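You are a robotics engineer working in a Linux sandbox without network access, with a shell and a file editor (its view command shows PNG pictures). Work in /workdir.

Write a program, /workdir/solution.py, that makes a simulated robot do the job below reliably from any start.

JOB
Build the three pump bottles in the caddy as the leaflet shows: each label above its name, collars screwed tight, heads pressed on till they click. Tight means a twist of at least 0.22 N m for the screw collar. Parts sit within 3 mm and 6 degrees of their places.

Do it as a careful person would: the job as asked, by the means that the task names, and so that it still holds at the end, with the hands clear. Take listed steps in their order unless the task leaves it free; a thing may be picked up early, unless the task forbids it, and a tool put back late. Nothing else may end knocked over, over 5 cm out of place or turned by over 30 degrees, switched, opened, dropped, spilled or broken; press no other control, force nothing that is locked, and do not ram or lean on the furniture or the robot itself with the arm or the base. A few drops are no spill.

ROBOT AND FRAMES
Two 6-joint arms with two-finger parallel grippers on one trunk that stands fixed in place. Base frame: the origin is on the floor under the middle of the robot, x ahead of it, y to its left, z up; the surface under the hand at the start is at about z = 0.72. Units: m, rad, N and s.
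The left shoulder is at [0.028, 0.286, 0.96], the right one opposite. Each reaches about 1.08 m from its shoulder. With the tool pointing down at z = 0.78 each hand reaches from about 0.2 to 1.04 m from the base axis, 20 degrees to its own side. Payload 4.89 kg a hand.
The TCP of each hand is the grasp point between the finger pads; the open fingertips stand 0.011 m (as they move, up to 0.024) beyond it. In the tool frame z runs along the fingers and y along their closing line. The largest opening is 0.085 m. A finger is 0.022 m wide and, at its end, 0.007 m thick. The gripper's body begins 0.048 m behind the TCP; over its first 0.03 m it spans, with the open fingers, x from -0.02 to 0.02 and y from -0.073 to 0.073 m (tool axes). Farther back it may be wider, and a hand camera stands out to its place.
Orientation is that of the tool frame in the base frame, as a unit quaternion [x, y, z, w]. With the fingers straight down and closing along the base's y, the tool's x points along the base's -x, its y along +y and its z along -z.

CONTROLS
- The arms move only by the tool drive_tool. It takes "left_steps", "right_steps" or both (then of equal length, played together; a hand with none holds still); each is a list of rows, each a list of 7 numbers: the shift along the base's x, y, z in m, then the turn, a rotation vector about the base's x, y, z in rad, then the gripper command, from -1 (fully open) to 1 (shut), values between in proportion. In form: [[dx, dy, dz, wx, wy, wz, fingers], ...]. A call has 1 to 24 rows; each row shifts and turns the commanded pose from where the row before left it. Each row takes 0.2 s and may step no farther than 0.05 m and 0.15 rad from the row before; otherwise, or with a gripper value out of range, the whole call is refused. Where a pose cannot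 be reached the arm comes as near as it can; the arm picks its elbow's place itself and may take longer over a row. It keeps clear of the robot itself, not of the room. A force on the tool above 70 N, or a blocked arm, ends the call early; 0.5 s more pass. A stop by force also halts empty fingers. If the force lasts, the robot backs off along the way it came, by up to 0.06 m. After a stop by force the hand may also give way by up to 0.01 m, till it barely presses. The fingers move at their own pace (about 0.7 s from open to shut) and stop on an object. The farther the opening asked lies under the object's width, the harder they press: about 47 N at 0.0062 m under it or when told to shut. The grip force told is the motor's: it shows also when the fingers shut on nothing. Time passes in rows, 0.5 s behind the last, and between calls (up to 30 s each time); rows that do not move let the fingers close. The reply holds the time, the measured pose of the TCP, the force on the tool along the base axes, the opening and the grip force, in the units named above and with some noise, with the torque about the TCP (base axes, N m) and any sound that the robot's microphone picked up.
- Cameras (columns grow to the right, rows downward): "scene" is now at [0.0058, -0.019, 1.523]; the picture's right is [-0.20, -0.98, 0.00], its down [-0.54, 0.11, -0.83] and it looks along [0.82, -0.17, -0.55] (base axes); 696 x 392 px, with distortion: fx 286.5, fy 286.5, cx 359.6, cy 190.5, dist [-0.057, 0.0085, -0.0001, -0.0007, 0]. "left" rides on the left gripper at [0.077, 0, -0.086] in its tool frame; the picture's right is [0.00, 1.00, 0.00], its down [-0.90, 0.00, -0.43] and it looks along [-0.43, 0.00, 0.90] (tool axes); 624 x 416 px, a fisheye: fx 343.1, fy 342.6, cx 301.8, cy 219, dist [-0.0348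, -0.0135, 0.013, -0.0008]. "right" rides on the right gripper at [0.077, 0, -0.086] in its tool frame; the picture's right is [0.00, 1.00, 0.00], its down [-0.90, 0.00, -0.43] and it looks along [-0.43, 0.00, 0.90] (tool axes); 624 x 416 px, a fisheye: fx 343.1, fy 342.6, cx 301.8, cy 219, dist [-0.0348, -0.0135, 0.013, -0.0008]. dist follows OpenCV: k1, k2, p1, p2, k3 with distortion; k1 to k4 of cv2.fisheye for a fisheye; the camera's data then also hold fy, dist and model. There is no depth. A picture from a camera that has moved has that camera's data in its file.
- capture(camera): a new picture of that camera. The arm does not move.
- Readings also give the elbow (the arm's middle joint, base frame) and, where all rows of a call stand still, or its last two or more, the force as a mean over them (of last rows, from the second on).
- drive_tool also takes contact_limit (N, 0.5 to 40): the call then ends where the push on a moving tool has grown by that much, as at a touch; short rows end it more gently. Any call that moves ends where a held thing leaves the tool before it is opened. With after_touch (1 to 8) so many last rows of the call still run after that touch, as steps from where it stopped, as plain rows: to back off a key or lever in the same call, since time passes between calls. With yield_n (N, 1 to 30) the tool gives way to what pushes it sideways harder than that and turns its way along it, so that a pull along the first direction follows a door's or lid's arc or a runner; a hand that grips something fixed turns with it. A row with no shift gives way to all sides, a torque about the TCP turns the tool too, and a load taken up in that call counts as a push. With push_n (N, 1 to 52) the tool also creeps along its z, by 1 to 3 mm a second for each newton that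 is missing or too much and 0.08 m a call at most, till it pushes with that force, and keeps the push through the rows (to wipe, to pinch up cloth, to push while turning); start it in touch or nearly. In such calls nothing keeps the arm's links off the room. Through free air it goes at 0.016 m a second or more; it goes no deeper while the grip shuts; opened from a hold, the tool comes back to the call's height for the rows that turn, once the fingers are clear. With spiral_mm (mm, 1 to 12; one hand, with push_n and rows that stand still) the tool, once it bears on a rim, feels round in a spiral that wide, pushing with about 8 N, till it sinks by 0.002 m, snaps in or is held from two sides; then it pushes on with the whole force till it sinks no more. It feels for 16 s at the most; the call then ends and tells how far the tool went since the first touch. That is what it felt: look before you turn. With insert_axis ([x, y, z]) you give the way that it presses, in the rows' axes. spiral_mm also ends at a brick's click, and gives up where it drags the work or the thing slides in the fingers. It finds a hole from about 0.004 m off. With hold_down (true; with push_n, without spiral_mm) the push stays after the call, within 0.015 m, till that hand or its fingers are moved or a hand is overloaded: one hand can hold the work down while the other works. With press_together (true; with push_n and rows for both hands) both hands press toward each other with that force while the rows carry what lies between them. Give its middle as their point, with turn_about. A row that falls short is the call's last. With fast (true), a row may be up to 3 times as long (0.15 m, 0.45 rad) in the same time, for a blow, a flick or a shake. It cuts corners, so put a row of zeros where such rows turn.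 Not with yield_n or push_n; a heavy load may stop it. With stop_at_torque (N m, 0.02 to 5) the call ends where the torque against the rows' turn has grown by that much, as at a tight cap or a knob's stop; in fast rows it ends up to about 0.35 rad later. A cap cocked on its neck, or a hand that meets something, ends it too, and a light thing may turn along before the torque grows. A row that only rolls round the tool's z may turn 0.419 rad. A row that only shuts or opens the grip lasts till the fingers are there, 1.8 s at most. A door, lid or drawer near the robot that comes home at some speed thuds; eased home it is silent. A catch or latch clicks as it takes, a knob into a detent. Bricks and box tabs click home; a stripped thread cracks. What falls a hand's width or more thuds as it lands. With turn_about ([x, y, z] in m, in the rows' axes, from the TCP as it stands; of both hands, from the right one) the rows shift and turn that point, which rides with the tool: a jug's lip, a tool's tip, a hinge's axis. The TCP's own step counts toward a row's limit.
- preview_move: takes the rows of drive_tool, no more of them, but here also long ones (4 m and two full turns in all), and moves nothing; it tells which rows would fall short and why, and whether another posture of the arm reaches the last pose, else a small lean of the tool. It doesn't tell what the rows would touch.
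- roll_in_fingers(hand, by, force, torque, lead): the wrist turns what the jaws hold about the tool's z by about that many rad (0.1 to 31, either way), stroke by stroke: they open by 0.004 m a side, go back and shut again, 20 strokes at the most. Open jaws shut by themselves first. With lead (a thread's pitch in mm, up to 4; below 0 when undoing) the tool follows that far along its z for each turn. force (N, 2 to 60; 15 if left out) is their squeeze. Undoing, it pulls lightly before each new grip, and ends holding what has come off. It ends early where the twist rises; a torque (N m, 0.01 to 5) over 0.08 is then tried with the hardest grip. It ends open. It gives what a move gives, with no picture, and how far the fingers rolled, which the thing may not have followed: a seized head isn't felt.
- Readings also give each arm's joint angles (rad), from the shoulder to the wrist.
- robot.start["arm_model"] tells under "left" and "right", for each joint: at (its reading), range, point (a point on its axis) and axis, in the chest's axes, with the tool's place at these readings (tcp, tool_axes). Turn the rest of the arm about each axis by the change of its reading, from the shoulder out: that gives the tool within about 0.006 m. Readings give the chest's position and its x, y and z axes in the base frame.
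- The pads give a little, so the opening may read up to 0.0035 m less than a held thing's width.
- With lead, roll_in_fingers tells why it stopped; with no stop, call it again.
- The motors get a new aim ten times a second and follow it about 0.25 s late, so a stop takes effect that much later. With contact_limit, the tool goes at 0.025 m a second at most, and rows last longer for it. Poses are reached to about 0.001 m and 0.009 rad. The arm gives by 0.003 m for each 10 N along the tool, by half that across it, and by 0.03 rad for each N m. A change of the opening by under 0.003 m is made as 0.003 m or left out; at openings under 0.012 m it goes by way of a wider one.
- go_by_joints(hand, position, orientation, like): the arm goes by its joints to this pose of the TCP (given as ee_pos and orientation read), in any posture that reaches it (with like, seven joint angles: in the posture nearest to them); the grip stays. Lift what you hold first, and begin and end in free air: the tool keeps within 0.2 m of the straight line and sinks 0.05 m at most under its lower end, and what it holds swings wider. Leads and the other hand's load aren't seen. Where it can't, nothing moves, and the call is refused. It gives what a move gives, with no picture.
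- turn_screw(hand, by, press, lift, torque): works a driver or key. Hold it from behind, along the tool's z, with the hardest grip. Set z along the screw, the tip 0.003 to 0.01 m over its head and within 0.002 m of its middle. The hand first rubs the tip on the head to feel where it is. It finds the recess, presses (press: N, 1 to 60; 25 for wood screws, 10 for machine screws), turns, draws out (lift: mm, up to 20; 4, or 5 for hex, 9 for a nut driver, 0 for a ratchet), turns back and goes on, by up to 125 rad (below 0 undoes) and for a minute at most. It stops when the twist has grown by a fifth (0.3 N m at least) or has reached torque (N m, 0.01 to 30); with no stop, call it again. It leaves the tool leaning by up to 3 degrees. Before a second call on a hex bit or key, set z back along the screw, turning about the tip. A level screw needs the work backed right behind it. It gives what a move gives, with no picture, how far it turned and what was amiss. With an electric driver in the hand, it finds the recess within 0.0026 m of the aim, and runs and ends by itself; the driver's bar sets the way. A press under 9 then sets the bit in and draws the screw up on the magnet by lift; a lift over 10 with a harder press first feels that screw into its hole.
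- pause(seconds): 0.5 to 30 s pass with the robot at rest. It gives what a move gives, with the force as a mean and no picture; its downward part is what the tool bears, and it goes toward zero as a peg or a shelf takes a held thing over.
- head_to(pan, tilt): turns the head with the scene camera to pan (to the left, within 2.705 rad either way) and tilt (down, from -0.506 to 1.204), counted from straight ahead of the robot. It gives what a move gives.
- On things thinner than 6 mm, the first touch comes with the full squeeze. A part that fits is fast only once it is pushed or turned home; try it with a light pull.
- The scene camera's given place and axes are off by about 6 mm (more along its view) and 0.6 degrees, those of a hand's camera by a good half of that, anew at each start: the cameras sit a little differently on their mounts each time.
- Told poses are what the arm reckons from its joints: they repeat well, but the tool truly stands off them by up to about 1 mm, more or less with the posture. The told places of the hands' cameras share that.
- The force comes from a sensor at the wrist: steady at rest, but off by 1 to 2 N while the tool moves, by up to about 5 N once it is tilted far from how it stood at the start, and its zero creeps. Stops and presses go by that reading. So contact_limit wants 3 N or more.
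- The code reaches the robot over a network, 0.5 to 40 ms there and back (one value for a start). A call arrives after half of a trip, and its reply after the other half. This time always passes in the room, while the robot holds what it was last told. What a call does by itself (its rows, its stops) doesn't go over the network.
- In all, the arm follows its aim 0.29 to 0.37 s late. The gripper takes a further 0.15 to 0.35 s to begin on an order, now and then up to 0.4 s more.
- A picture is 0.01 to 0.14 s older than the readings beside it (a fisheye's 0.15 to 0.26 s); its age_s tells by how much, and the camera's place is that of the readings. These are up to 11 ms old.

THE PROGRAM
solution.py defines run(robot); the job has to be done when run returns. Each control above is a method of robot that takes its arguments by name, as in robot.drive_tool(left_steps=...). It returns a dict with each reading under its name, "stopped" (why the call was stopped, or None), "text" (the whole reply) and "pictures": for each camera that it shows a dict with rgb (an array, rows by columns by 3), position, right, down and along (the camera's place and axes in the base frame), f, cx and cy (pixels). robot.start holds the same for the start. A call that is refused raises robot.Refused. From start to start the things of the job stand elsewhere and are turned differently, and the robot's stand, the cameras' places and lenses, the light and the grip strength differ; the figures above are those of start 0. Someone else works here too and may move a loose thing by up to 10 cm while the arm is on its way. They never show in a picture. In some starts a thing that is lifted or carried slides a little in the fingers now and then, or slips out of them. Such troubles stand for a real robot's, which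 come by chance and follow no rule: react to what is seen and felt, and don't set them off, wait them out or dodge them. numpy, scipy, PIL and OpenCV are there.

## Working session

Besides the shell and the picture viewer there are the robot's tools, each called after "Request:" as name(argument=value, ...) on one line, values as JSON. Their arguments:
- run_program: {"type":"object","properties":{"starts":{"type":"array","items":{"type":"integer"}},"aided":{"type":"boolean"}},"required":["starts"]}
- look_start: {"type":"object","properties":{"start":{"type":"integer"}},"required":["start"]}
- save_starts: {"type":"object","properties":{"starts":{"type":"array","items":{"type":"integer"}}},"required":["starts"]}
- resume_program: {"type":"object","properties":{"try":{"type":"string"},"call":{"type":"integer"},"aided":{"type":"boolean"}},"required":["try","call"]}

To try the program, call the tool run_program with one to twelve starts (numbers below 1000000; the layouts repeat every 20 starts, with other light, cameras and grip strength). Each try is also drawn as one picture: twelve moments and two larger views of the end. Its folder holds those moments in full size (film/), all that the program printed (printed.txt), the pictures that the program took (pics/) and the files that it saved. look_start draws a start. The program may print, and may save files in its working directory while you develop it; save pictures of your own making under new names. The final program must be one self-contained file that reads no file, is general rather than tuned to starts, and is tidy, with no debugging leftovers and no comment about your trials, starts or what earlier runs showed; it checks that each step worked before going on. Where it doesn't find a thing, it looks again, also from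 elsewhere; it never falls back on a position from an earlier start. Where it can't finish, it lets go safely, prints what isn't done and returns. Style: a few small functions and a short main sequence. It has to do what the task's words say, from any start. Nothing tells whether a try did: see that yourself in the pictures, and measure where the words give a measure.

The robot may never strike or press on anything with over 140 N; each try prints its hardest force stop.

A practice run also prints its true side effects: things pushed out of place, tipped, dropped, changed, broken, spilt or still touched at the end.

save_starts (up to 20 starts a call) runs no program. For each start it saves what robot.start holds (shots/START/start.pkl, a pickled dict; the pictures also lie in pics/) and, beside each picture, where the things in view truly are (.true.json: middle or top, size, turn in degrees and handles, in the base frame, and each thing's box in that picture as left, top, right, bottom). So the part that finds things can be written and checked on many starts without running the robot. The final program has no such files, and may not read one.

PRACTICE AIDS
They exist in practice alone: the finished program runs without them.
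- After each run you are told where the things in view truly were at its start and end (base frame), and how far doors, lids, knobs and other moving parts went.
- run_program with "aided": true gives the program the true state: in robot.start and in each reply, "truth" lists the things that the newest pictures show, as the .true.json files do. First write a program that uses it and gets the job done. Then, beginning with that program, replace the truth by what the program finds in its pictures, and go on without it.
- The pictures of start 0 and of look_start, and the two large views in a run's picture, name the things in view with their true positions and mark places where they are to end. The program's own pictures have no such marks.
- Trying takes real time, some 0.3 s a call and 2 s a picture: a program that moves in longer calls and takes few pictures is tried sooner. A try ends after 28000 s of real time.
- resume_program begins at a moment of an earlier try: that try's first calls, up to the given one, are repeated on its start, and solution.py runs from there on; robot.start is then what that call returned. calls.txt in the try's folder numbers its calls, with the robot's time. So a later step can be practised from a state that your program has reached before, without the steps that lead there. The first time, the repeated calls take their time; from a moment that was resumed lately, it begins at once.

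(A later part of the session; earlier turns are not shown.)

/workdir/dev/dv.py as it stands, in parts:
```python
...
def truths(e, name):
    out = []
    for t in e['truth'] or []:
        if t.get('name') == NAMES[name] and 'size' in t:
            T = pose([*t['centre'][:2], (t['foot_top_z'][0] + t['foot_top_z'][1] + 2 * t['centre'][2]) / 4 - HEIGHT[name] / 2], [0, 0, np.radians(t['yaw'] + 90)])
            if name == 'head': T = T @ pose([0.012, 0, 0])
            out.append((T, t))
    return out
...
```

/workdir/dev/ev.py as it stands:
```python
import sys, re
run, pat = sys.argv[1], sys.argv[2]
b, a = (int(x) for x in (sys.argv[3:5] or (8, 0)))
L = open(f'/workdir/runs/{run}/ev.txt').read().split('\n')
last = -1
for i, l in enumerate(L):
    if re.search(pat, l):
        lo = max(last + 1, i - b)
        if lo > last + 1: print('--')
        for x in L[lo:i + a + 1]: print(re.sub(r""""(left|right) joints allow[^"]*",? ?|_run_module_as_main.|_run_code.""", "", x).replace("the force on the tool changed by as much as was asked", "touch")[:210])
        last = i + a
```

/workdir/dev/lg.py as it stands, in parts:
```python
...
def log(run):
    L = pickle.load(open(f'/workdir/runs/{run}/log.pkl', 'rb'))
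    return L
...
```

Request:
run_program(starts=[2,3,9,11,13,14,17,18,20,21,24,39], aided=true)

```text
start 2: the program ran to its end; ended at 1169 s after 591 calls; force stops 0; side effects: none; picture: runs/020_start2/film.png
truly, at the start (base frame, m): shower caddy middle [0.689, -0.129, 0.742], turned -89.0 degrees; refill bottle middle [0.741, 0.043, 0.785], turned -93.0 degrees; dip tube pump middle [0.755, -0.314, 0.805], turned -90.0 degrees; refill bottle middle [0.749, 0.187, 0.785], turned -93.0 degrees; dip tube pump middle [0.755, -0.376, 0.805], turned -90.0 degrees; refill bottle middle [0.745, 0.115, 0.785], turned -93.0 degrees; dip tube pump middle [0.755, -0.438, 0.805], turned -90.0 degrees; screw collar middle [0.654, 0.182, 0.738], turned -93.0 degrees; pump head middle [0.658, -0.314, 0.739], turned -90.0 degrees; screw collar middle [0.65, 0.121, 0.738], turned -93.0 degrees; pump head middle [0.658, -0.376, 0.739], turned -90.0 degrees; screw collar middle [0.646, 0.059, 0.738], turned -93.0 degrees; pump head middle [0.658, -0.438, 0.739], turned -90.0 degrees; pump board middle [0.71, -0.376, 0.778], turned -90.0 degrees; bottle board middle [0.7, 0.118, 0.724], turned -93.0 degrees
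truly, at the end (base frame, m): shower caddy middle [0.69, -0.129, 0.742], turned -89.0 degrees; refill bottle middle [0.689, -0.055, 0.788], turned -89.0 degrees; dip tube pump middle [0.69, -0.203, 0.813], turned -90.0 degrees; refill bottle middle [0.69, -0.129, 0.788], turned -89.0 degrees; dip tube pump middle [0.69, -0.129, 0.813], turned -88.0 degrees; refill bottle middle [0.691, -0.203, 0.788], turned -90.0 degrees; dip tube pump middle [0.689, -0.055, 0.813], turned -91.0 degrees; screw collar middle [0.691, -0.203, 0.842], turned 72.0 degrees; pump head middle [0.678, -0.203, 0.884], turned -90.0 degrees; screw collar middle [0.69, -0.129, 0.842], turned 64.0 degrees; pump head middle [0.678, -0.129, 0.884], turned -89.0 degrees; screw collar middle [0.689, -0.055, 0.842], turned 79.0 degrees; pump head middle [0.677, -0.056, 0.884], turned -88.0 degrees; pump board middle [0.71, -0.376, 0.778], turned -90.0 degrees
teal bottle: built
purple bottle: built
orange bottle: built

start 3: the program ran to its end; ended at 1225 s after 620 calls; force stops 0; side effects: none; picture: runs/020_start3/film.png
truly, at the start (base frame, m): shower caddy middle [0.69, -0.13, 0.742], turned -90.0 degrees; refill bottle middle [0.749, 0.049, 0.785], turned -101.0 degrees; dip tube pump middle [0.755, -0.314, 0.805], turned -90.0 degrees; refill bottle middle [0.777, 0.191, 0.785], turned -101.0 degrees; dip tube pump middle [0.755, -0.376, 0.805], turned -90.0 degrees; refill bottle middle [0.763, 0.12, 0.785], turned -101.0 degrees; dip tube pump middle [0.755, -0.438, 0.805], turned -90.0 degrees; screw collar middle [0.682, 0.199, 0.738], turned -101.0 degrees; pump head middle [0.658, -0.314, 0.739], turned -90.0 degrees; screw collar middle [0.67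, 0.138, 0.738], turned -101.0 degrees; pump head middle [0.658, -0.376, 0.739], turned -90.0 degrees; screw collar middle [0.658, 0.078, 0.738], turned -101.0 degrees; pump head middle [0.658, -0.438, 0.739], turned -90.0 degrees; bottle board middle [0.719, 0.129, 0.724], turned -101.0 degrees; pump board middle [0.71, -0.376, 0.778], turned -90.0 degrees
truly, at the end (base frame, m): shower caddy middle [0.69, -0.13, 0.742], turned -90.0 degrees; refill bottle middle [0.69, -0.055, 0.788], turned -90.0 degrees; dip tube pump middle [0.69, -0.204, 0.813], turned -90.0 degrees; refill bottle middle [0.691, -0.129, 0.788], turned -90.0 degrees; dip tube pump middle [0.691, -0.13, 0.813], turned -89.0 degrees; refill bottle middle [0.691, -0.203, 0.788], turned -90.0 degrees; dip tube pump middle [0.69, -0.056, 0.813], turned -88.0 degrees; screw collar middle [0.691, -0.203, 0.842], turned 70.0 degrees; pump head middle [0.678, -0.204, 0.884], turned -90.0 degrees; screw collar middle [0.691, -0.129, 0.842], turned 66.0 degrees; pump head middle [0.678, -0.056, 0.884], turned -90.0 degrees; screw collar middle [0.69, -0.055, 0.842], turned 65.0 degrees; pump head middle [0.679, -0.13, 0.884], turned -90.0 degrees; pump board middle [0.71, -0.376, 0.778], turned -90.0 degrees
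bring: the head is not where it was
teal bottle: built
purple bottle: built
orange bottle: built

start 9: the program ran to its end; ended at 1163 s after 612 calls; force stops 0; side effects: none; picture: runs/020_start9/film.png
truly, at the start (base frame, m): shower caddy middle [0.74, -0.13, 0.742], turned -90.0 degrees; refill bottle middle [0.805, 0.043, 0.785], turned -90.0 degrees; dip tube pump middle [0.805, -0.314, 0.805], turned -90.0 degrees; refill bottle middle [0.805, 0.189, 0.785], turned -90.0 degrees; dip tube pump middle [0.805, -0.376, 0.805], turned -90.0 degrees; refill bottle middle [0.805, 0.116, 0.785], turned -90.0 degrees; dip tube pump middle [0.805, -0.438, 0.805], turned -90.0 degrees; screw collar middle [0.71, 0.178, 0.738], turned -90.0 degrees; pump head middle [0.708, -0.314, 0.739], turned -90.0 degrees; screw collar middle [0.71, 0.116, 0.738], turned -90.0 degrees; pump head middle [0.708, -0.376, 0.739], turned -90.0 degrees; screw collar middle [0.71, 0.054, 0.738], turned -90.0 degrees; pump head middle [0.708, -0.438, 0.739], turned -90.0 degrees; bottle board middle [0.76, 0.116, 0.724], turned -90.0 degrees; pump board middle [0.76, -0.376, 0.778], turned -90.0 degrees
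truly, at the end (base frame, m): shower caddy middle [0.74, -0.13, 0.742], turned -90.0 degrees; refill bottle middle [0.74, -0.055, 0.788], turned -90.0 degrees; dip tube pump middle [0.739, -0.055, 0.813], turned -99.0 degrees; refill bottle middle [0.741, -0.13, 0.788], turned -90.0 degrees; dip tube pump middle [0.741, -0.204, 0.813], turned -88.0 degrees; refill bottle middle [0.741, -0.204, 0.788], turned -90.0 degrees; dip tube pump middle [0.741, -0.13, 0.813], turned -89.0 degrees; screw collar middle [0.741, -0.204, 0.842], turned 82.0 degrees; pump head middle [0.729, -0.204, 0.884], turned -91.0 degrees; screw collar middle [0.74, -0.055, 0.842], turned 83.0 degrees; pump head middle [0.727, -0.055, 0.884], turned -90.0 degrees; screw collar middle [0.741, -0.13, 0.842], turned 84.0 degrees; pump head middle [0.729, -0.13, 0.884], turned -90.0 degrees; pump board middle [0.76, -0.376, 0.778], turned -90.0 degrees
teal bottle: built
purple bottle: built
orange bottle: built

start 11: the program ran to its end; ended at 1363 s after 774 calls; force stops 0; side effects: none; picture: runs/020_start11/film.png
truly, at the start (base frame, m): shower caddy middle [0.69, -0.08, 0.742], turned -90.0 degrees; refill bottle middle [0.733, 0.084, 0.785], turned -97.0 degrees; dip tube pump middle [0.755, -0.264, 0.805], turned -90.0 degrees; refill bottle middle [0.751, 0.228, 0.785], turned -97.0 degrees; dip tube pump middle [0.755, -0.326, 0.805], turned -90.0 degrees; refill bottle middle [0.742, 0.156, 0.785], turned -97.0 degrees; dip tube pump middle [0.755, -0.388, 0.805], turned -90.0 degrees; screw collar middle [0.656, 0.229, 0.738], turned -97.0 degrees; pump head middle [0.658, -0.264, 0.739], turned -90.0 degrees; screw collar middle [0.648, 0.168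, 0.738], turned -97.0 degrees; pump head middle [0.658, -0.326, 0.739], turned -90.0 degrees; screw collar middle [0.64, 0.106, 0.738], turned -97.0 degrees; pump head middle [0.658, -0.388, 0.739], turned -90.0 degrees; pump board middle [0.71, -0.326, 0.778], turned -90.0 degrees; bottle board middle [0.698, 0.162, 0.724], turned -97.0 degrees
truly, at the end (base frame, m): shower caddy middle [0.69, -0.08, 0.742], turned -90.0 degrees; refill bottle middle [0.691, -0.005, 0.788], turned -90.0 degrees; dip tube pump middle [0.69, -0.08, 0.813], turned -91.0 degrees; refill bottle middle [0.691, -0.08, 0.788], turned -90.0 degrees; dip tube pump middle [0.69, -0.154, 0.813], turned -83.0 degrees; refill bottle middle [0.69, -0.154, 0.788], turned -90.0 degrees; dip tube pump middle [0.691, -0.006, 0.813], turned -95.0 degrees; screw collar middle [0.69, -0.154, 0.842], turned 79.0 degrees; pump head middle [0.678, -0.08, 0.884], turned -90.0 degrees; screw collar middle [0.691, -0.005, 0.842], turned 71.0 degrees; pump head middle [0.678, -0.154, 0.884], turned -90.0 degrees; screw collar middle [0.691, -0.08, 0.842], turned 66.0 degrees; pump head middle [0.678, -0.006, 0.884], turned -90.0 degrees; pump board middle [0.71, -0.326, 0.778], turned -90.0 degrees
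tighten: the collar is still loose
bring: the collar is not where it was
teal bottle: built
purple bottle: built
orange bottle: built

start 13: the program ran to its end; ended at 1368 s after 747 calls; force stops 0; side effects: none; picture: runs/020_start13/film.png
truly, at the start (base frame, m): shower caddy middle [0.74, -0.08, 0.742], turned -90.0 degrees; refill bottle middle [0.805, 0.093, 0.785], turned -90.0 degrees; dip tube pump middle [0.805, -0.264, 0.805], turned -90.0 degrees; refill bottle middle [0.805, 0.239, 0.785], turned -90.0 degrees; dip tube pump middle [0.805, -0.326, 0.805], turned -90.0 degrees; refill bottle middle [0.805, 0.166, 0.785], turned -90.0 degrees; dip tube pump middle [0.805, -0.388, 0.805], turned -90.0 degrees; screw collar middle [0.71, 0.228, 0.738], turned -90.0 degrees; pump head middle [0.708, -0.264, 0.739], turned -90.0 degrees; screw collar middle [0.71, 0.166, 0.738], turned -90.0 degrees; pump head middle [0.708, -0.326, 0.739], turned -90.0 degrees; screw collar middle [0.71, 0.104, 0.738], turned -90.0 degrees; pump head middle [0.708, -0.388, 0.739], turned -90.0 degrees; pump board middle [0.76, -0.326, 0.778], turned -90.0 degrees; bottle board middle [0.76, 0.166, 0.724], turned -90.0 degrees
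truly, at the end (base frame, m): shower caddy middle [0.74, -0.08, 0.742], turned -90.0 degrees; refill bottle middle [0.741, -0.005, 0.788], turned -90.0 degrees; dip tube pump middle [0.741, -0.006, 0.813], turned -96.0 degrees; refill bottle middle [0.74, -0.08, 0.788], turned -90.0 degrees; dip tube pump middle [0.74, -0.155, 0.813], turned -88.0 degrees; refill bottle middle [0.74, -0.154, 0.788], turned -90.0 degrees; dip tube pump middle [0.74, -0.08, 0.813], turned -93.0 degrees; screw collar middle [0.74, -0.08, 0.842], turned 83.0 degrees; pump head middle [0.751, 0.002, 0.883], turned 126.0 degrees; screw collar middle [0.741, -0.005, 0.842], turned 85.0 degrees; pump head middle [0.756, -0.303, 0.739], turned 33.0 degrees; screw collar middle [0.74, -0.154, 0.842], turned 84.0 degrees; pump head middle [0.708, -0.388, 0.739], turned -90.0 degrees; pump board middle [0.76, -0.326, 0.778], turned -90.0 degrees
bring: stopped in row 8 (right hand): the held thing left the tool; the commanded pose is now the measured one
point_spout: the spout does not point to the front
point_spout: something is in the way of the right hand
point_spout: the spout does not point to the front
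point_spout: something is in the way of the left hand
point_spout: the head is not home
point_spout: the caddy is not seen
gave up after 6 tries
teal bottle: not done: head
purple bottle: not done: head
orange bottle: not done: head

start 14: the program ran to its end; ended at 1292 s after 719 calls; force stops 0; side effects: none; picture: runs/020_start14/film.png
truly, at the start (base frame, m): shower caddy middle [0.734, -0.03, 0.742], turned -92.0 degrees; refill bottle middle [0.805, 0.143, 0.785], turned -90.0 degrees; dip tube pump middle [0.805, -0.214, 0.805], turned -90.0 degrees; refill bottle middle [0.805, 0.289, 0.785], turned -90.0 degrees; dip tube pump middle [0.805, -0.276, 0.805], turned -90.0 degrees; refill bottle middle [0.805, 0.216, 0.785], turned -90.0 degrees; dip tube pump middle [0.805, -0.338, 0.805], turned -90.0 degrees; screw collar middle [0.71, 0.278, 0.738], turned -90.0 degrees; pump head middle [0.708, -0.214, 0.739], turned -90.0 degrees; screw collar middle [0.71, 0.216, 0.738], turned -90.0 degrees; pump head middle [0.708, -0.276, 0.739], turned -90.0 degrees; screw collar middle [0.71, 0.154, 0.738], turned -90.0 degrees; pump head middle [0.708, -0.338, 0.739], turned -90.0 degrees; bottle board middle [0.76, 0.216, 0.724], turned -90.0 degrees; pump board middle [0.76, -0.276, 0.778], turned -90.0 degrees
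truly, at the end (base frame, m): shower caddy middle [0.734, -0.03, 0.742], turned -92.0 degrees; refill bottle middle [0.738, 0.045, 0.788], turned -92.0 degrees; dip tube pump middle [0.732, -0.104, 0.813], turned -89.0 degrees; refill bottle middle [0.735, -0.03, 0.788], turned -92.0 degrees; dip tube pump middle [0.735, -0.03, 0.813], turned -97.0 degrees; refill bottle middle [0.732, -0.104, 0.788], turned -92.0 degrees; dip tube pump middle [0.737, 0.044, 0.813], turned -101.0 degrees; screw collar middle [0.732, -0.104, 0.842], turned 83.0 degrees; pump head middle [0.723, -0.03, 0.884], turned -92.0 degrees; screw collar middle [0.738, 0.045, 0.842], turned 82.0 degrees; pump head middle [0.725, 0.044, 0.884], turned -91.0 degrees; screw collar middle [0.735, -0.03, 0.842], turned 83.0 degrees; pump head middle [0.72, -0.103, 0.884], turned -92.0 degrees; pump board middle [0.76, -0.276, 0.778], turned -90.0 degrees
teal bottle: built
purple bottle: built
orange bottle: built

start 17: the program ran to its end; ended at 1173 s after 595 calls; force stops 0; side effects: none; picture: runs/020_start17/film.png
truly, at the start (base frame, m): shower caddy middle [0.74, -0.03, 0.742], turned -90.0 degrees; refill bottle middle [0.784, 0.154, 0.785], turned -95.0 degrees; dip tube pump middle [0.805, -0.214, 0.805], turned -90.0 degrees; refill bottle middle [0.797, 0.299, 0.785], turned -95.0 degrees; dip tube pump middle [0.805, -0.276, 0.805], turned -90.0 degrees; refill bottle middle [0.791, 0.226, 0.785], turned -95.0 degrees; dip tube pump middle [0.805, -0.338, 0.805], turned -90.0 degrees; screw collar middle [0.701, 0.296, 0.738], turned -95.0 degrees; pump head middle [0.708, -0.214, 0.739], turned -90.0 degrees; screw collar middle [0.696, 0.234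, 0.738], turned -95.0 degrees; pump head middle [0.708, -0.276, 0.739], turned -90.0 degrees; screw collar middle [0.691, 0.173, 0.738], turned -95.0 degrees; pump head middle [0.708, -0.338, 0.739], turned -90.0 degrees; pump board middle [0.76, -0.276, 0.778], turned -90.0 degrees; bottle board middle [0.746, 0.23, 0.724], turned -95.0 degrees
truly, at the end (base frame, m): shower caddy middle [0.74, -0.03, 0.742], turned -90.0 degrees; refill bottle middle [0.741, 0.045, 0.788], turned -90.0 degrees; dip tube pump middle [0.741, 0.045, 0.813], turned -91.0 degrees; refill bottle middle [0.741, -0.029, 0.788], turned -90.0 degrees; dip tube pump middle [0.74, -0.103, 0.813], turned -85.0 degrees; refill bottle middle [0.741, -0.103, 0.788], turned -90.0 degrees; dip tube pump middle [0.74, -0.029, 0.813], turned -90.0 degrees; screw collar middle [0.741, -0.103, 0.842], turned 79.0 degrees; pump head middle [0.728, -0.103, 0.884], turned -90.0 degrees; screw collar middle [0.741, 0.045, 0.842], turned 78.0 degrees; pump head middle [0.728, -0.029, 0.884], turned -90.0 degrees; screw collar middle [0.741, -0.029, 0.842], turned 75.0 degrees; pump head middle [0.729, 0.044, 0.884], turned -90.0 degrees; pump board middle [0.76, -0.276, 0.778], turned -90.0 degrees; bottle board middle [0.746, 0.23, 0.724], turned -95.0 degrees
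teal bottle: built
purple bottle: built
orange bottle: built

start 18: the program ran to its end; ended at 1008 s after 398 calls; force stops 0; side effects: none; picture: runs/020_start18/film.png
truly, at the start (base frame, m): shower caddy middle [0.74, -0.03, 0.742], turned -90.0 degrees; refill bottle middle [0.802, 0.148, 0.785], turned -89.0 degrees; dip tube pump middle [0.805, -0.214, 0.805], turned -90.0 degrees; refill bottle middle [0.799, 0.293, 0.785], turned -89.0 degrees; dip tube pump middle [0.805, -0.276, 0.805], turned -90.0 degrees; refill bottle middle [0.8, 0.221, 0.785], turned -89.0 degrees; dip tube pump middle [0.805, -0.338, 0.805], turned -90.0 degrees; screw collar middle [0.704, 0.281, 0.738], turned -89.0 degrees; pump head middle [0.708, -0.214, 0.739], turned -90.0 degrees; screw collar middle [0.705, 0.219, 0.738], turned -89.0 degrees; pump head middle [0.708, -0.276, 0.739], turned -90.0 degrees; screw collar middle [0.707, 0.157, 0.738], turned -89.0 degrees; pump head middle [0.708, -0.338, 0.739], turned -90.0 degrees; pump board middle [0.76, -0.276, 0.778], turned -90.0 degrees; bottle board middle [0.755, 0.22, 0.724], turned -89.0 degrees
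truly, at the end (base frame, m): shower caddy middle [0.74, -0.03, 0.742], turned -90.0 degrees; refill bottle middle [0.74, 0.043, 0.788], turned -90.0 degrees; dip tube pump middle [0.739, 0.043, 0.813], turned -90.0 degrees; refill bottle middle [0.74, -0.03, 0.788], turned -90.0 degrees; dip tube pump middle [0.771, -0.156, 0.73], turned -118.0 degrees; refill bottle middle [0.74, -0.104, 0.788], turned -90.0 degrees; dip tube pump middle [0.739, -0.03, 0.813], turned -79.0 degrees; screw collar middle [0.704, 0.281, 0.738], turned -89.0 degrees; pump head middle [0.708, -0.214, 0.739], turned -90.0 degrees; screw collar middle [0.705, 0.219, 0.738], turned -89.0 degrees; pump head middle [0.708, -0.276, 0.739], turned -90.0 degrees; screw collar middle [0.707, 0.157, 0.738], turned -89.0 degrees; pump head middle [0.708, -0.338, 0.739], turned -90.0 degrees; pump board middle [0.76, -0.276, 0.778], turned -90.0 degrees; bottle board middle [0.755, 0.22, 0.724], turned -89.0 degrees
bring: stopped in row 5 (right hand): the held thing left the tool; the commanded pose is now the measured one
bring: no loose pump is seen
bring: no loose pump is seen
bring: no loose pump is seen
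bring: no loose pump is seen
bring: the caddy is not seen
gave up after 6 tries
teal bottle: not done: collar, head
purple bottle: not done: collar, head
orange bottle: not done: pump, collar, head

start 20: the program ran to its end; ended at 1283 s after 654 calls; force stops 0; side effects: none; picture: runs/020_start20/film.png
truly, at the start (base frame, m): shower caddy middle [0.74, -0.03, 0.742], turned -90.0 degrees; refill bottle middle [0.805, 0.143, 0.785], turned -90.0 degrees; dip tube pump middle [0.805, -0.214, 0.805], turned -90.0 degrees; refill bottle middle [0.805, 0.289, 0.785], turned -90.0 degrees; dip tube pump middle [0.805, -0.276, 0.805], turned -90.0 degrees; refill bottle middle [0.805, 0.216, 0.785], turned -90.0 degrees; dip tube pump middle [0.805, -0.338, 0.805], turned -90.0 degrees; screw collar middle [0.71, 0.278, 0.738], turned -90.0 degrees; pump head middle [0.708, -0.214, 0.739], turned -90.0 degrees; screw collar middle [0.71, 0.216, 0.738], turned -90.0 degrees; pump head middle [0.708, -0.276, 0.739], turned -90.0 degrees; screw collar middle [0.706, 0.124, 0.738], turned -14.0 degrees; pump head middle [0.708, -0.338, 0.739], turned -90.0 degrees; pump board middle [0.76, -0.276, 0.778], turned -90.0 degrees; bottle board middle [0.76, 0.216, 0.724], turned -90.0 degrees
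truly, at the end (base frame, m): shower caddy middle [0.74, -0.03, 0.742], turned -90.0 degrees; refill bottle middle [0.74, 0.044, 0.788], turned -90.0 degrees; dip tube pump middle [0.74, -0.104, 0.813], turned -90.0 degrees; refill bottle middle [0.74, -0.029, 0.788], turned -90.0 degrees; dip tube pump middle [0.74, -0.029, 0.813], turned -87.0 degrees; refill bottle middle [0.74, -0.104, 0.788], turned -90.0 degrees; dip tube pump middle [0.74, 0.044, 0.813], turned -90.0 degrees; screw collar middle [0.74, -0.104, 0.842], turned 86.0 degrees; pump head middle [0.728, -0.104, 0.884], turned -90.0 degrees; screw collar middle [0.74, -0.029, 0.842], turned 84.0 degrees; pump head middle [0.727, -0.029, 0.884], turned -90.0 degrees; screw collar middle [0.74, 0.044, 0.842], turned -176.0 degrees; pump head middle [0.728, 0.044, 0.884], turned -90.0 degrees; pump board middle [0.76, -0.276, 0.778], turned -90.0 degrees
bring: there is no way to grip the head
teal bottle: built
purple bottle: built
orange bottle: built

start 21: the program ran to its end; ended at 1458 s after 680 calls; force stops 0; side effects: none; picture: runs/020_start21/film.png
truly, at the start (base frame, m): shower caddy middle [0.74, 0.02, 0.742], turned -90.0 degrees; refill bottle middle [0.797, 0.184, 0.785], turned -93.0 degrees; dip tube pump middle [0.805, -0.164, 0.805], turned -90.0 degrees; refill bottle middle [0.805, 0.329, 0.785], turned -93.0 degrees; dip tube pump middle [0.805, -0.226, 0.805], turned -90.0 degrees; refill bottle middle [0.801, 0.257, 0.785], turned -93.0 degrees; dip tube pump middle [0.805, -0.288, 0.805], turned -90.0 degrees; screw collar middle [0.71, 0.324, 0.738], turned -93.0 degrees; pump head middle [0.708, -0.164, 0.739], turned -90.0 degrees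; screw collar middle [0.706, 0.262, 0.738], turned -93.0 degrees; pump head middle [0.708, -0.226, 0.739], turned -90.0 degrees; screw collar middle [0.703, 0.2, 0.738], turned -93.0 degrees; pump head middle [0.708, -0.288, 0.739], turned -90.0 degrees; pump board middle [0.76, -0.226, 0.778], turned -90.0 degrees; bottle board middle [0.756, 0.259, 0.724], turned -93.0 degrees
truly, at the end (base frame, m): shower caddy middle [0.74, 0.02, 0.742], turned -90.0 degrees; refill bottle middle [0.74, 0.094, 0.788], turned -90.0 degrees; dip tube pump middle [0.74, -0.054, 0.813], turned -90.0 degrees; refill bottle middle [0.74, 0.02, 0.788], turned -90.0 degrees; dip tube pump middle [0.74, 0.02, 0.813], turned -98.0 degrees; refill bottle middle [0.74, -0.054, 0.788], turned -90.0 degrees; dip tube pump middle [0.741, 0.094, 0.813], turned -79.0 degrees; screw collar middle [0.74, -0.054, 0.842], turned 67.0 degrees; pump head middle [0.803, -0.19, 0.738], turned -171.0 degrees; screw collar middle [0.74, 0.094, 0.842], turned 82.0 degrees; pump head middle [0.728, 0.094, 0.884], turned -90.0 degrees; screw collar middle [0.74, 0.02, 0.842], turned 82.0 degrees; pump head middle [0.775, -0.296, 0.739], turned -95.0 degrees; bottle board middle [0.756, 0.259, 0.724], turned -93.0 degrees; pump board middle [0.76, -0.226, 0.778], turned -90.0 degrees
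bring: stopped in row 4 (left hand): the held thing left the tool; the commanded pose is now the measured one
bring: stopped in row 1 (left hand): the held thing left the tool; the commanded pose is now the measured one
bring: the head is not where it was
bring: there is no way to grip the head
bring: there is no way to grip the head
bring: stopped in row 8 (right hand): the held thing left the tool; the commanded pose is now the measured one
bring: something is in the way of the right hand
bring: there is no way to grip the head
bring: the caddy is not seen
gave up after 6 tries
teal bottle: built
purple bottle: not done: head
orange bottle: not done: head

start 24: the program ran to its end; ended at 1303 s after 729 calls; force stops 0; side effects: none; picture: runs/020_start24/film.png
truly, at the start (base frame, m): shower caddy middle [0.738, -0.132, 0.742], turned -93.0 degrees; refill bottle middle [0.805, 0.043, 0.785], turned -90.0 degrees; dip tube pump middle [0.805, -0.314, 0.805], turned -90.0 degrees; refill bottle middle [0.805, 0.189, 0.785], turned -90.0 degrees; dip tube pump middle [0.805, -0.376, 0.805], turned -90.0 degrees; refill bottle middle [0.805, 0.116, 0.785], turned -90.0 degrees; dip tube pump middle [0.805, -0.438, 0.805], turned -90.0 degrees; screw collar middle [0.71, 0.178, 0.738], turned -90.0 degrees; pump head middle [0.708, -0.314, 0.739], turned -90.0 degrees; screw collar middle [0.71, 0.116, 0.738], turned -90.0 degrees; pump head middle [0.708, -0.376, 0.739], turned -90.0 degrees; screw collar middle [0.71, 0.054, 0.738], turned -90.0 degrees; pump head middle [0.708, -0.438, 0.739], turned -90.0 degrees; pump board middle [0.76, -0.376, 0.778], turned -90.0 degrees; bottle board middle [0.76, 0.116, 0.724], turned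 -90.0 degrees
truly, at the end (base frame, m): shower caddy middle [0.738, -0.132, 0.742], turned -93.0 degrees; refill bottle middle [0.742, -0.057, 0.788], turned -93.0 degrees; dip tube pump middle [0.739, -0.131, 0.813], turned -96.0 degrees; refill bottle middle [0.739, -0.131, 0.788], turned -93.0 degrees; dip tube pump middle [0.736, -0.205, 0.813], turned -94.0 degrees; refill bottle middle [0.735, -0.205, 0.788], turned -93.0 degrees; dip tube pump middle [0.743, -0.057, 0.813], turned -84.0 degrees; screw collar middle [0.739, -0.131, 0.842], turned 81.0 degrees; pump head middle [0.724, -0.204, 0.884], turned -93.0 degrees; screw collar middle [0.742, -0.057, 0.842], turned 87.0 degrees; pump head middle [0.731, -0.056, 0.884], turned -92.0 degrees; screw collar middle [0.735, -0.205, 0.842], turned 73.0 degrees; pump head middle [0.727, -0.131, 0.884], turned -93.0 degrees; pump board middle [0.76, -0.376, 0.778], turned -90.0 degrees
bring: the pump is not where it was
bring: the collar is not where it was
teal bottle: built
purple bottle: built
orange bottle: built

start 39: the program ran to its end; ended at 1424 s after 773 calls; force stops 0; side effects: none; picture: runs/020_start39/film.png
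truly, at the start (base frame, m): shower caddy middle [0.74, 0.02, 0.742], turned -90.0 degrees; refill bottle middle [0.787, 0.197, 0.785], turned -94.0 degrees; dip tube pump middle [0.805, -0.164, 0.805], turned -90.0 degrees; refill bottle middle [0.797, 0.342, 0.785], turned -94.0 degrees; dip tube pump middle [0.805, -0.226, 0.805], turned -90.0 degrees; refill bottle middle [0.792, 0.269, 0.785], turned -94.0 degrees; dip tube pump middle [0.805, -0.288, 0.805], turned -90.0 degrees; screw collar middle [0.702, 0.338, 0.738], turned -94.0 degrees; pump head middle [0.708, -0.164, 0.739], turned -90.0 degrees; screw collar middle [0.697, 0.276, 0.738], turned -94.0 degrees; pump head middle [0.708, -0.226, 0.739], turned -90.0 degrees; screw collar middle [0.69, 0.181, 0.738], turned 96.0 degrees; pump head middle [0.708, -0.288, 0.739], turned -90.0 degrees; pump board middle [0.76, -0.226, 0.778], turned -90.0 degrees; bottle board middle [0.747, 0.272, 0.724], turned -94.0 degrees
truly, at the end (base frame, m): shower caddy middle [0.74, 0.02, 0.742], turned -90.0 degrees; refill bottle middle [0.74, 0.094, 0.788], turned -91.0 degrees; dip tube pump middle [0.74, -0.054, 0.813], turned -88.0 degrees; refill bottle middle [0.741, 0.02, 0.788], turned -90.0 degrees; dip tube pump middle [0.741, 0.02, 0.813], turned -93.0 degrees; refill bottle middle [0.74, -0.054, 0.788], turned -90.0 degrees; dip tube pump middle [0.74, 0.094, 0.813], turned -94.0 degrees; screw collar middle [0.74, -0.054, 0.842], turned 73.0 degrees; pump head middle [0.728, -0.054, 0.884], turned -89.0 degrees; screw collar middle [0.74, 0.094, 0.842], turned 71.0 degrees; pump head middle [0.728, 0.095, 0.884], turned -90.0 degrees; screw collar middle [0.741, 0.02, 0.842], turned -91.0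 degrees; pump head middle [0.728, 0.02, 0.884], turned -90.0 degrees; bottle board middle [0.747, 0.272, 0.724], turned -94.0 degrees; pump board middle [0.76, -0.226, 0.778], turned -90.0 degrees
tighten: the collar is still loose
bring: there is no way to grip the head
bring: there is no way to grip the head
teal bottle: built
purple bottle: built
orange bottle: built
```

```bash
cd /workdir; cp dev/prog.py dev/prog_020.py; for s in 13 18 21; do echo == $s; python dev/ev.py 020_start$s "TROUBLE.*held thing" 3 0 | grep -v TROUBLE | cut -c1-150; done; python - <<'E'
import sys; sys.path.insert(0,'dev')
from dv import *
for s in (13,18,21):
    L=log(f'020_start{s}'); seen=set(); print('==',s)
    for i,e in enumerate(L):
        for n in ('head','pump','collar','bottle'):
            for T,t in truths(e,n):
                key=(n,tuple(np.round(np.array(t['centre'])/.006)),round(t['tilt']/20))
                if key not in seen and i>12 and ('survey' in e['tag'] or 'inspect' in e['tag']) and not any(k[0]==n and k[2]==key[2] and np.abs(np.subtract(k[1],key[1])).max()<=1 for k in seen): print(i,e['call'],n,t['centre'],t['yaw'],t['tilt'])
                if i<=12 or 'survey' in e['tag'] or 'inspect' in e['tag']: seen.add(key)
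E
```

```text
== 13
--
      fit 83 relocate pick head [ 720.6 -326.1  729.8] yaw -0.3 tilt 0.0 q 0.68  0.5s
538 1006.6 clasp/set_fingers/drive r 1 [0.7203, -0.3256, 0.7549] 0.024 [-1.1, 1.1, -0.8] 0.02 
539 1009.2 travel/rise/drive r 8 [0.7198, -0.3257, 0.9355] 0.0 [-0.3, 0.5, -1.1] -0.01 ['heard: thud', 'stopped in row 8 (right hand): the held thing 
== 18
--
237 390.5 clasp/set_fingers/drive r 1 [0.8056, -0.2747, 0.865] 0.014 [-0.5, -0.1, -0.5] 0.0 
238 392.8 travel/rise/drive r 8 [0.805, -0.275, 1.0412] 0.014 [0.0, 0.0, -0.9] 0.01 
239 394.4 travel/move/drive r 5 [0.7391, -0.103, 1.0412] 0.0 [0.0, -0.9, -0.6] 0.0 ['heard: thud', 'stopped in row 5 (right hand): the held thing left
== 21
--
      fit 21 track locate caddy [740.8  20.6 720. ] yaw 0.3 tilt 0.0 q 0.75  0.1s
102 173.6 descend/feel/drive l 24 [0.7407, 0.0206, 0.8808] 0.05 [0.4, -0.6, -0.2] 0.04 
103 175.4 descend/feel/drive l 4 [0.7408, 0.0207, 0.8614] 0.0389 [0.1, 0.0, 0.7] 0.03 ['stopped in row 4 (left hand): the held thing left the tool; th
104 176.1 travel/rise/drive l 6 [0.7408, 0.0204, 0.8705] 0.0259 [0.1, -0.4, -0.4] -0.01 ['stopped in row 1 (left hand): the held thing left the tool; 
--
      fit 115 relocate pick head [ 721.1 -163.   729.8] yaw 0.1 tilt 0.0 q 0.63  0.4s
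633 1323.9 clasp/set_fingers/drive r 1 [0.7211, -0.1633, 0.755] 0.0241 [-0.5, -0.1, 1.5] -0.01 
634 1326.0 travel/rise/drive r 8 [0.7212, -0.1633, 0.9296] 0.0 [-0.2, 0.0, 0.9] -0.01 ['stopped in row 8 (right hand): the held thing left the tool; t
== 13
16 76 bottle [0.74, -0.006, 0.788] -90.0 0
24 112 bottle [0.741, -0.08, 0.788] -90.0 0
31 147 bottle [0.74, -0.155, 0.788] -91.0 0
38 181 pump [0.74, -0.006, 0.813] -91.0 0
45 214 pump [0.74, -0.081, 0.813] -90.0 0
52 247 pump [0.739, -0.155, 0.813] -90.0 0
59 282 collar [0.74, -0.007, 0.849] -89.0 0
61 362 collar [0.74, -0.006, 0.842] 86.0 0
68 397 collar [0.74, -0.081, 0.849] -91.0 0
70 453 collar [0.74, -0.08, 0.842] 83.0 0
77 488 collar [0.74, -0.155, 0.849] -92.0 0
79 518 collar [0.74, -0.154, 0.842] 84.0 0
84 544 head [0.756, -0.303, 0.739] 33.0 0
93 589 head [0.752, -0.005, 0.884] 92.0 0
116 741 head [0.751, 0.002, 0.883] 126.0 12
== 18
16 76 bottle [0.74, 0.043, 0.788] -90.0 0
23 110 bottle [0.74, -0.03, 0.788] -90.0 0
30 144 bottle [0.74, -0.104, 0.788] -90.0 0
37 182 pump [0.739, 0.043, 0.813] -90.0 0
44 217 pump [0.739, -0.03, 0.813] -79.0 0
49 244 pump [0.771, -0.156, 0.73] -118.0 84
== 21
16 79 bottle [0.739, 0.095, 0.788] -90.0 0
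32 157 bottle [0.74, 0.02, 0.788] -90.0 0
39 193 bottle [0.741, -0.054, 0.788] -90.0 0
46 232 pump [0.738, 0.095, 0.813] -78.0 0
53 265 pump [0.74, 0.02, 0.813] -98.0 0
64 312 pump [0.74, -0.054, 0.813] -90.0 0
71 348 collar [0.74, 0.095, 0.849] -93.0 0
73 383 collar [0.74, 0.094, 0.842] 82.0 0
80 420 collar [0.741, 0.02, 0.849] -93.0 0
82 453 collar [0.74, 0.02, 0.842] 81.0 0
89 487 collar [0.741, -0.054, 0.849] -100.0 0
91 512 collar [0.74, -0.054, 0.842] 67.0 0
95 533 head [0.775, -0.296, 0.739] -95.0 0
102 569 head [0.728, 0.093, 0.888] -90.0 0
117 645 head [0.803, -0.19, 0.738] -171.0 180
```

```bash
cd /workdir; python dev/ev.py 020_start13 "PIC (8[5-9]|9[0-2]) " 0 3 | grep -E "fit|PIC" | cut -c1-120; python dev/ev.py 020_start21 "TROUBLE.*row 1 " 0 14 | cut -c1-140; python dev/ev.py 020_start39 "TROUBLE.*no way" 9 0 | cut -c1-140;  python dev/ev.py 020_start11 "TROUBLE.*loose" 60 4 | grep -v twist/ | cut -c1-200; python dev/ev.py 020_start39 "^[0-9]+ [0-9.]+ [a-z_/]*tighten [lr]" 0 0| cut -c1-200; python dev/ev.py 020_start24 "TROUBLE" 4 0 | cut -c1-140;
```

```text
548 PIC 85 bring/find/survey/look_at
      fit 85 search survey pump board [ 804.8 -327.   719.8] yaw -0.3 tilt 0.2 q 0.82  8.7s
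      fit 85 search survey head [ 720.7 -259.5  726.8] yaw 6.9 tilt 0.1 q 0.70  2.7s
      fit 85 search survey head [ 719.4 -389.6  726.9] yaw -1.5 tilt 0.0 q 0.69  2.7s
552 PIC 86 bring/find/look_at
      fit 86 identify find head [ 722.4 -260.1  726. ] yaw 141.4 tilt 0.0 q 0.42  0.6s
558 PIC 87 bring/pick
      fit 87 relocate pick head [ 720.  -259.9  728.8] yaw 138.1 tilt 0.0 q 0.45  0.4s
562 PIC 88 bring/pick
      fit 88 relocate pick head [ 720.1 -260.   729.3] yaw 149.2 tilt 0.0 q 0.42  0.4s
568 PIC 89 bring/put/aim
      fit 89 track see_load head [741.3  -6.9 910.2] yaw 17.8 tilt 0.5 q 0.57  0.6s
      fit 89 track locate caddy [739.5 -80.6 720. ] yaw -0.3 tilt 0.0 q 0.66  0.8s
      fit 89 track locate teal bottle [740.   -6.5 732. ] yaw -0.3 tilt 0.0 q 0.62  0.1s
572 PIC 90 bring/put/aim
      fit 90 track see_load head [740.   -7.3 892.5] yaw 7.8 tilt 0.4 q 0.60  0.6s
      fit 90 track locate caddy [739.4 -80.9 720. ] yaw -0.3 tilt 0.0 q 0.68  0.7s
      fit 90 track locate teal bottle [739.9  -6.9 732. ] yaw -0.2 tilt 0.0 q 0.66  0.1s
575 PIC 91 bring/put/aim
      fit 91 track see_load head [739.8  -6.5 893.6] yaw 4.0 tilt 0.2 q 0.61  0.6s
      fit 91 track locate caddy [739.6 -80.7 720. ] yaw -0.3 tilt 0.0 q 0.69  0.7s
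      fit 91 track locate teal bottle [740.1  -6.7 732. ] yaw -0.1 tilt 0.0 q 0.67  0.2s
580 PIC 92 bring/put/aim
      fit 92 track see_load head [739.9  -7.4 892.8] yaw -0.8 tilt 0.2 q 0.60  0.6s
      fit 92 track locate caddy [739.6 -80.7 720.1] yaw -0.3 tilt 0.0 q 0.67  0.6s
      fit 92 track locate teal bottle [740.3  -6.7 732. ] yaw 0.3 tilt 0.0 q 0.64  0.2s
--
TROUBLE ('stopped in row 1 (left hand): the held thing left the tool; the commanded pose is now the measured one',) let_go/let_go/travel/ris
105 178.0 travel/rise/drive l 6 [0.7407, 0.0204, 0.9951] 0.0259 [-0.6, -0.6, -0.5] -0.02 
106 181.2 travel/move/drive l 8 [0.8056, 0.3291, 0.9948] 0.0259 [0.1, -0.5, 0.2] 0.0 
107 187.6 let_go/feel/drive l 24 [0.8058, 0.3299, 0.8997] 0.0259 [-0.1, 0.1, 0.7] 0.02 
108 190.8 let_go/feel/drive l 22 [0.8067, 0.3298, 0.8587] 0.0259 [0.5, -0.1, 1.1] 0.03 ['stopped in row 13 (left hand): touch; the commanded
109 192.1 release/set_fingers/drive l 1 [0.8056, 0.3298, 0.8588] 0.0367 [0.0, 0.0, 0.2] 0.02 
110 193.6 let_go/rise/drive l 4 [0.8055, 0.3298, 0.934] 0.0367 [-0.3, -0.1, 0.3] -0.01 
111 193.6 find_caddy/look_at/reaches l 1 None None None 0 ['every row is in reach']
112 196.4 travel/move/drive l 10 [0.6404, -0.0005, 1.0511] 0.085 [0.5, -0.2, 0.6] 0.0 
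114 PIC 22 find_caddy/look_at
      fit 22 search find_caddy caddy [740.9  20.3 719.6] yaw 0.1 tilt 0.1 q 0.74  2.6s
115 197.4 inspect/look_at/reaches l 1 None None None 0 ['every row is in reach']
116 201.6 travel/move/drive l 4 [0.7141, 0.0209, 0.9378] 0.0853 [-0.3, 0.2, 1.4] -0.02 
118 PIC 23 bring/inspect/look_at
      fit 23 track locate caddy [740.6  20.6 720. ] yaw 0.2 tilt 0.0 q 0.70  0.1s
--
641 1174.2 travel/move/drive r 8 [0.7463, -0.2204, 1.0332] 0.0851 [0.6, -1.1, 0.4] 0.0 
643 PIC 93 bring/find/survey/look_at
      fit 93 search survey pump board [ 805.6 -226.8  719.8] yaw 0.1 tilt 0.1 q 0.76  10.4s
      fit 93 search survey head [ 720.9 -289.9  726.1] yaw -0.8 tilt 0.0 q 0.62  2.4s
      fit 93 search survey head [ 720.8 -164.2  726.8] yaw 1.0 tilt 0.0 q 0.59  2.4s
644 1175.2 find/look_at/reaches r 1 None None None 0 ['every row is in reach']
645 1189.7 travel/move/drive r 4 [0.6921, -0.2902, 0.9363] 0.0851 [0.6, -0.4, 0.1] 0.03 
647 PIC 94 bring/find/look_at
      fit 94 identify find head [ 722.4 -288.6  725. ] yaw -0.2 tilt 0.0 q 0.57  0.6s
TROUBLE ('there is no way to grip the head',) bring/plan
--
653 1201.9 travel/move/drive r 7 [0.7456, -0.2206, 1.0331] 0.0851 [0.6, -0.7, 0.1] -0.03 
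655 PIC 96 bring/find/survey/look_at
      fit 96 search survey pump board [ 805.3 -226.7  719.7] yaw 0.1 tilt 0.1 q 0.76  9.8s
      fit 96 search survey head [ 720.6 -163.9  726.7] yaw 1.2 tilt 0.0 q 0.63  2.3s
      fit 96 search survey head [ 720.7 -290.   725.5] yaw -1.3 tilt 0.0 q 0.62  2.3s
656 1202.9 find/look_at/reaches r 1 None None None 0 ['every row is in reach']
657 1216.6 travel/move/drive r 4 [0.6926, -0.1646, 0.9373] 0.0851 [0.7, -0.9, 0.6] 0.05 
659 PIC 97 bring/find/look_at
      fit 97 identify find head [ 721.6 -164.6  725.3] yaw -0.0 tilt 0.0 q 0.57  0.6s
TROUBLE ('there is no way to grip the head',) bring/plan
--
TROUBLE ('the collar is still loose',) tighten/twist
374 639.3 release/set_fingers/drive l 1 [0.6913, -0.0083, 0.8594] 0.0456 [-0.8, -1.0, -0.6] 0.04 
375 640.6 let_go/rise/drive l 3 [0.6911, -0.008, 0.9331] 0.0456 [-0.6, -1.5, -0.6] 0.01 
376 640.6 tighten/stand_over/reaches l 1 None None None 0 ['every row is in reach']
377 641.9 travel/move/drive l 3 [0.6912, -0.0076, 0.9343] 0.0456 [-1.0, -1.0, -0.6] 0.01 
--
301 608.8 tighten l 0 [0.7404, 0.0941, 0.8595] 0.0514 [-0.7, -0.7, 0.5] 0.03 ['fingers rolled: 15.533', 'strokes: 6']
--
388 707.1 tighten l 0 [0.7409, 0.0945, 0.8655] 0.0508 [-0.7, -0.1, 0.2] 0.02 ['fingers rolled: 0.0', 'strokes: 2', 'stopped: the twist at the wrist rose to the torque asked for']
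--
451 851.6 tighten l 0 [0.7402, 0.0203, 0.859] 0.0514 [-0.7, -0.6, -0.2] -0.01 ['fingers rolled: 15.533', 'strokes: 6']
--
568 1066.2 tighten l 0 [0.7399, -0.0537, 0.8605] 0.0514 [-0.4, -0.3, 0.0] 0.01 ['fingers rolled: 15.813', 'strokes: 8', 'stopped: the twist at the wrist rose to the torque asked for']
--
158 PIC 33 bring/pick
      fit 33 relocate pick pump [ 805.4 -438.3  733.5] yaw -0.1 tilt 0.0 q 0.58  0.2s
159 270.9 pick/feel/drive r 13 [0.8047, -0.4382, 0.8636] 0.0249 [-0.4, 0.4, 0.3] 0.03 
161 PIC 34 bring/pick
TROUBLE ('the pump is not where it was',) bring/pick/relocate
--
      fit 68 relocate pick collar [710.   54.2 728.7] yaw 0.0 tilt 0.0 q 0.66  0.1s
412 695.2 pick/move/drive l 1 [0.7102, 0.0547, 0.8142] 0.046 [0.8, 0.6, -0.1] 0.02 
413 698.3 pick/feel/drive l 12 [0.7101, 0.0545, 0.7543] 0.046 [0.6, 0.4, -0.2] 0.0 
415 PIC 69 bring/pick
TROUBLE ('the collar is not where it was',) bring/pick/relocate
```

```bash
cd /workdir; python dev/dv.py 0.8 3 020_start13:86 020_start13:87:head 020_start13:90:head 020_start18:49 020_start18:53 020_start18:54 020_start21:96 020_start21:119 020_start21:24
```

```text
(no output)
```

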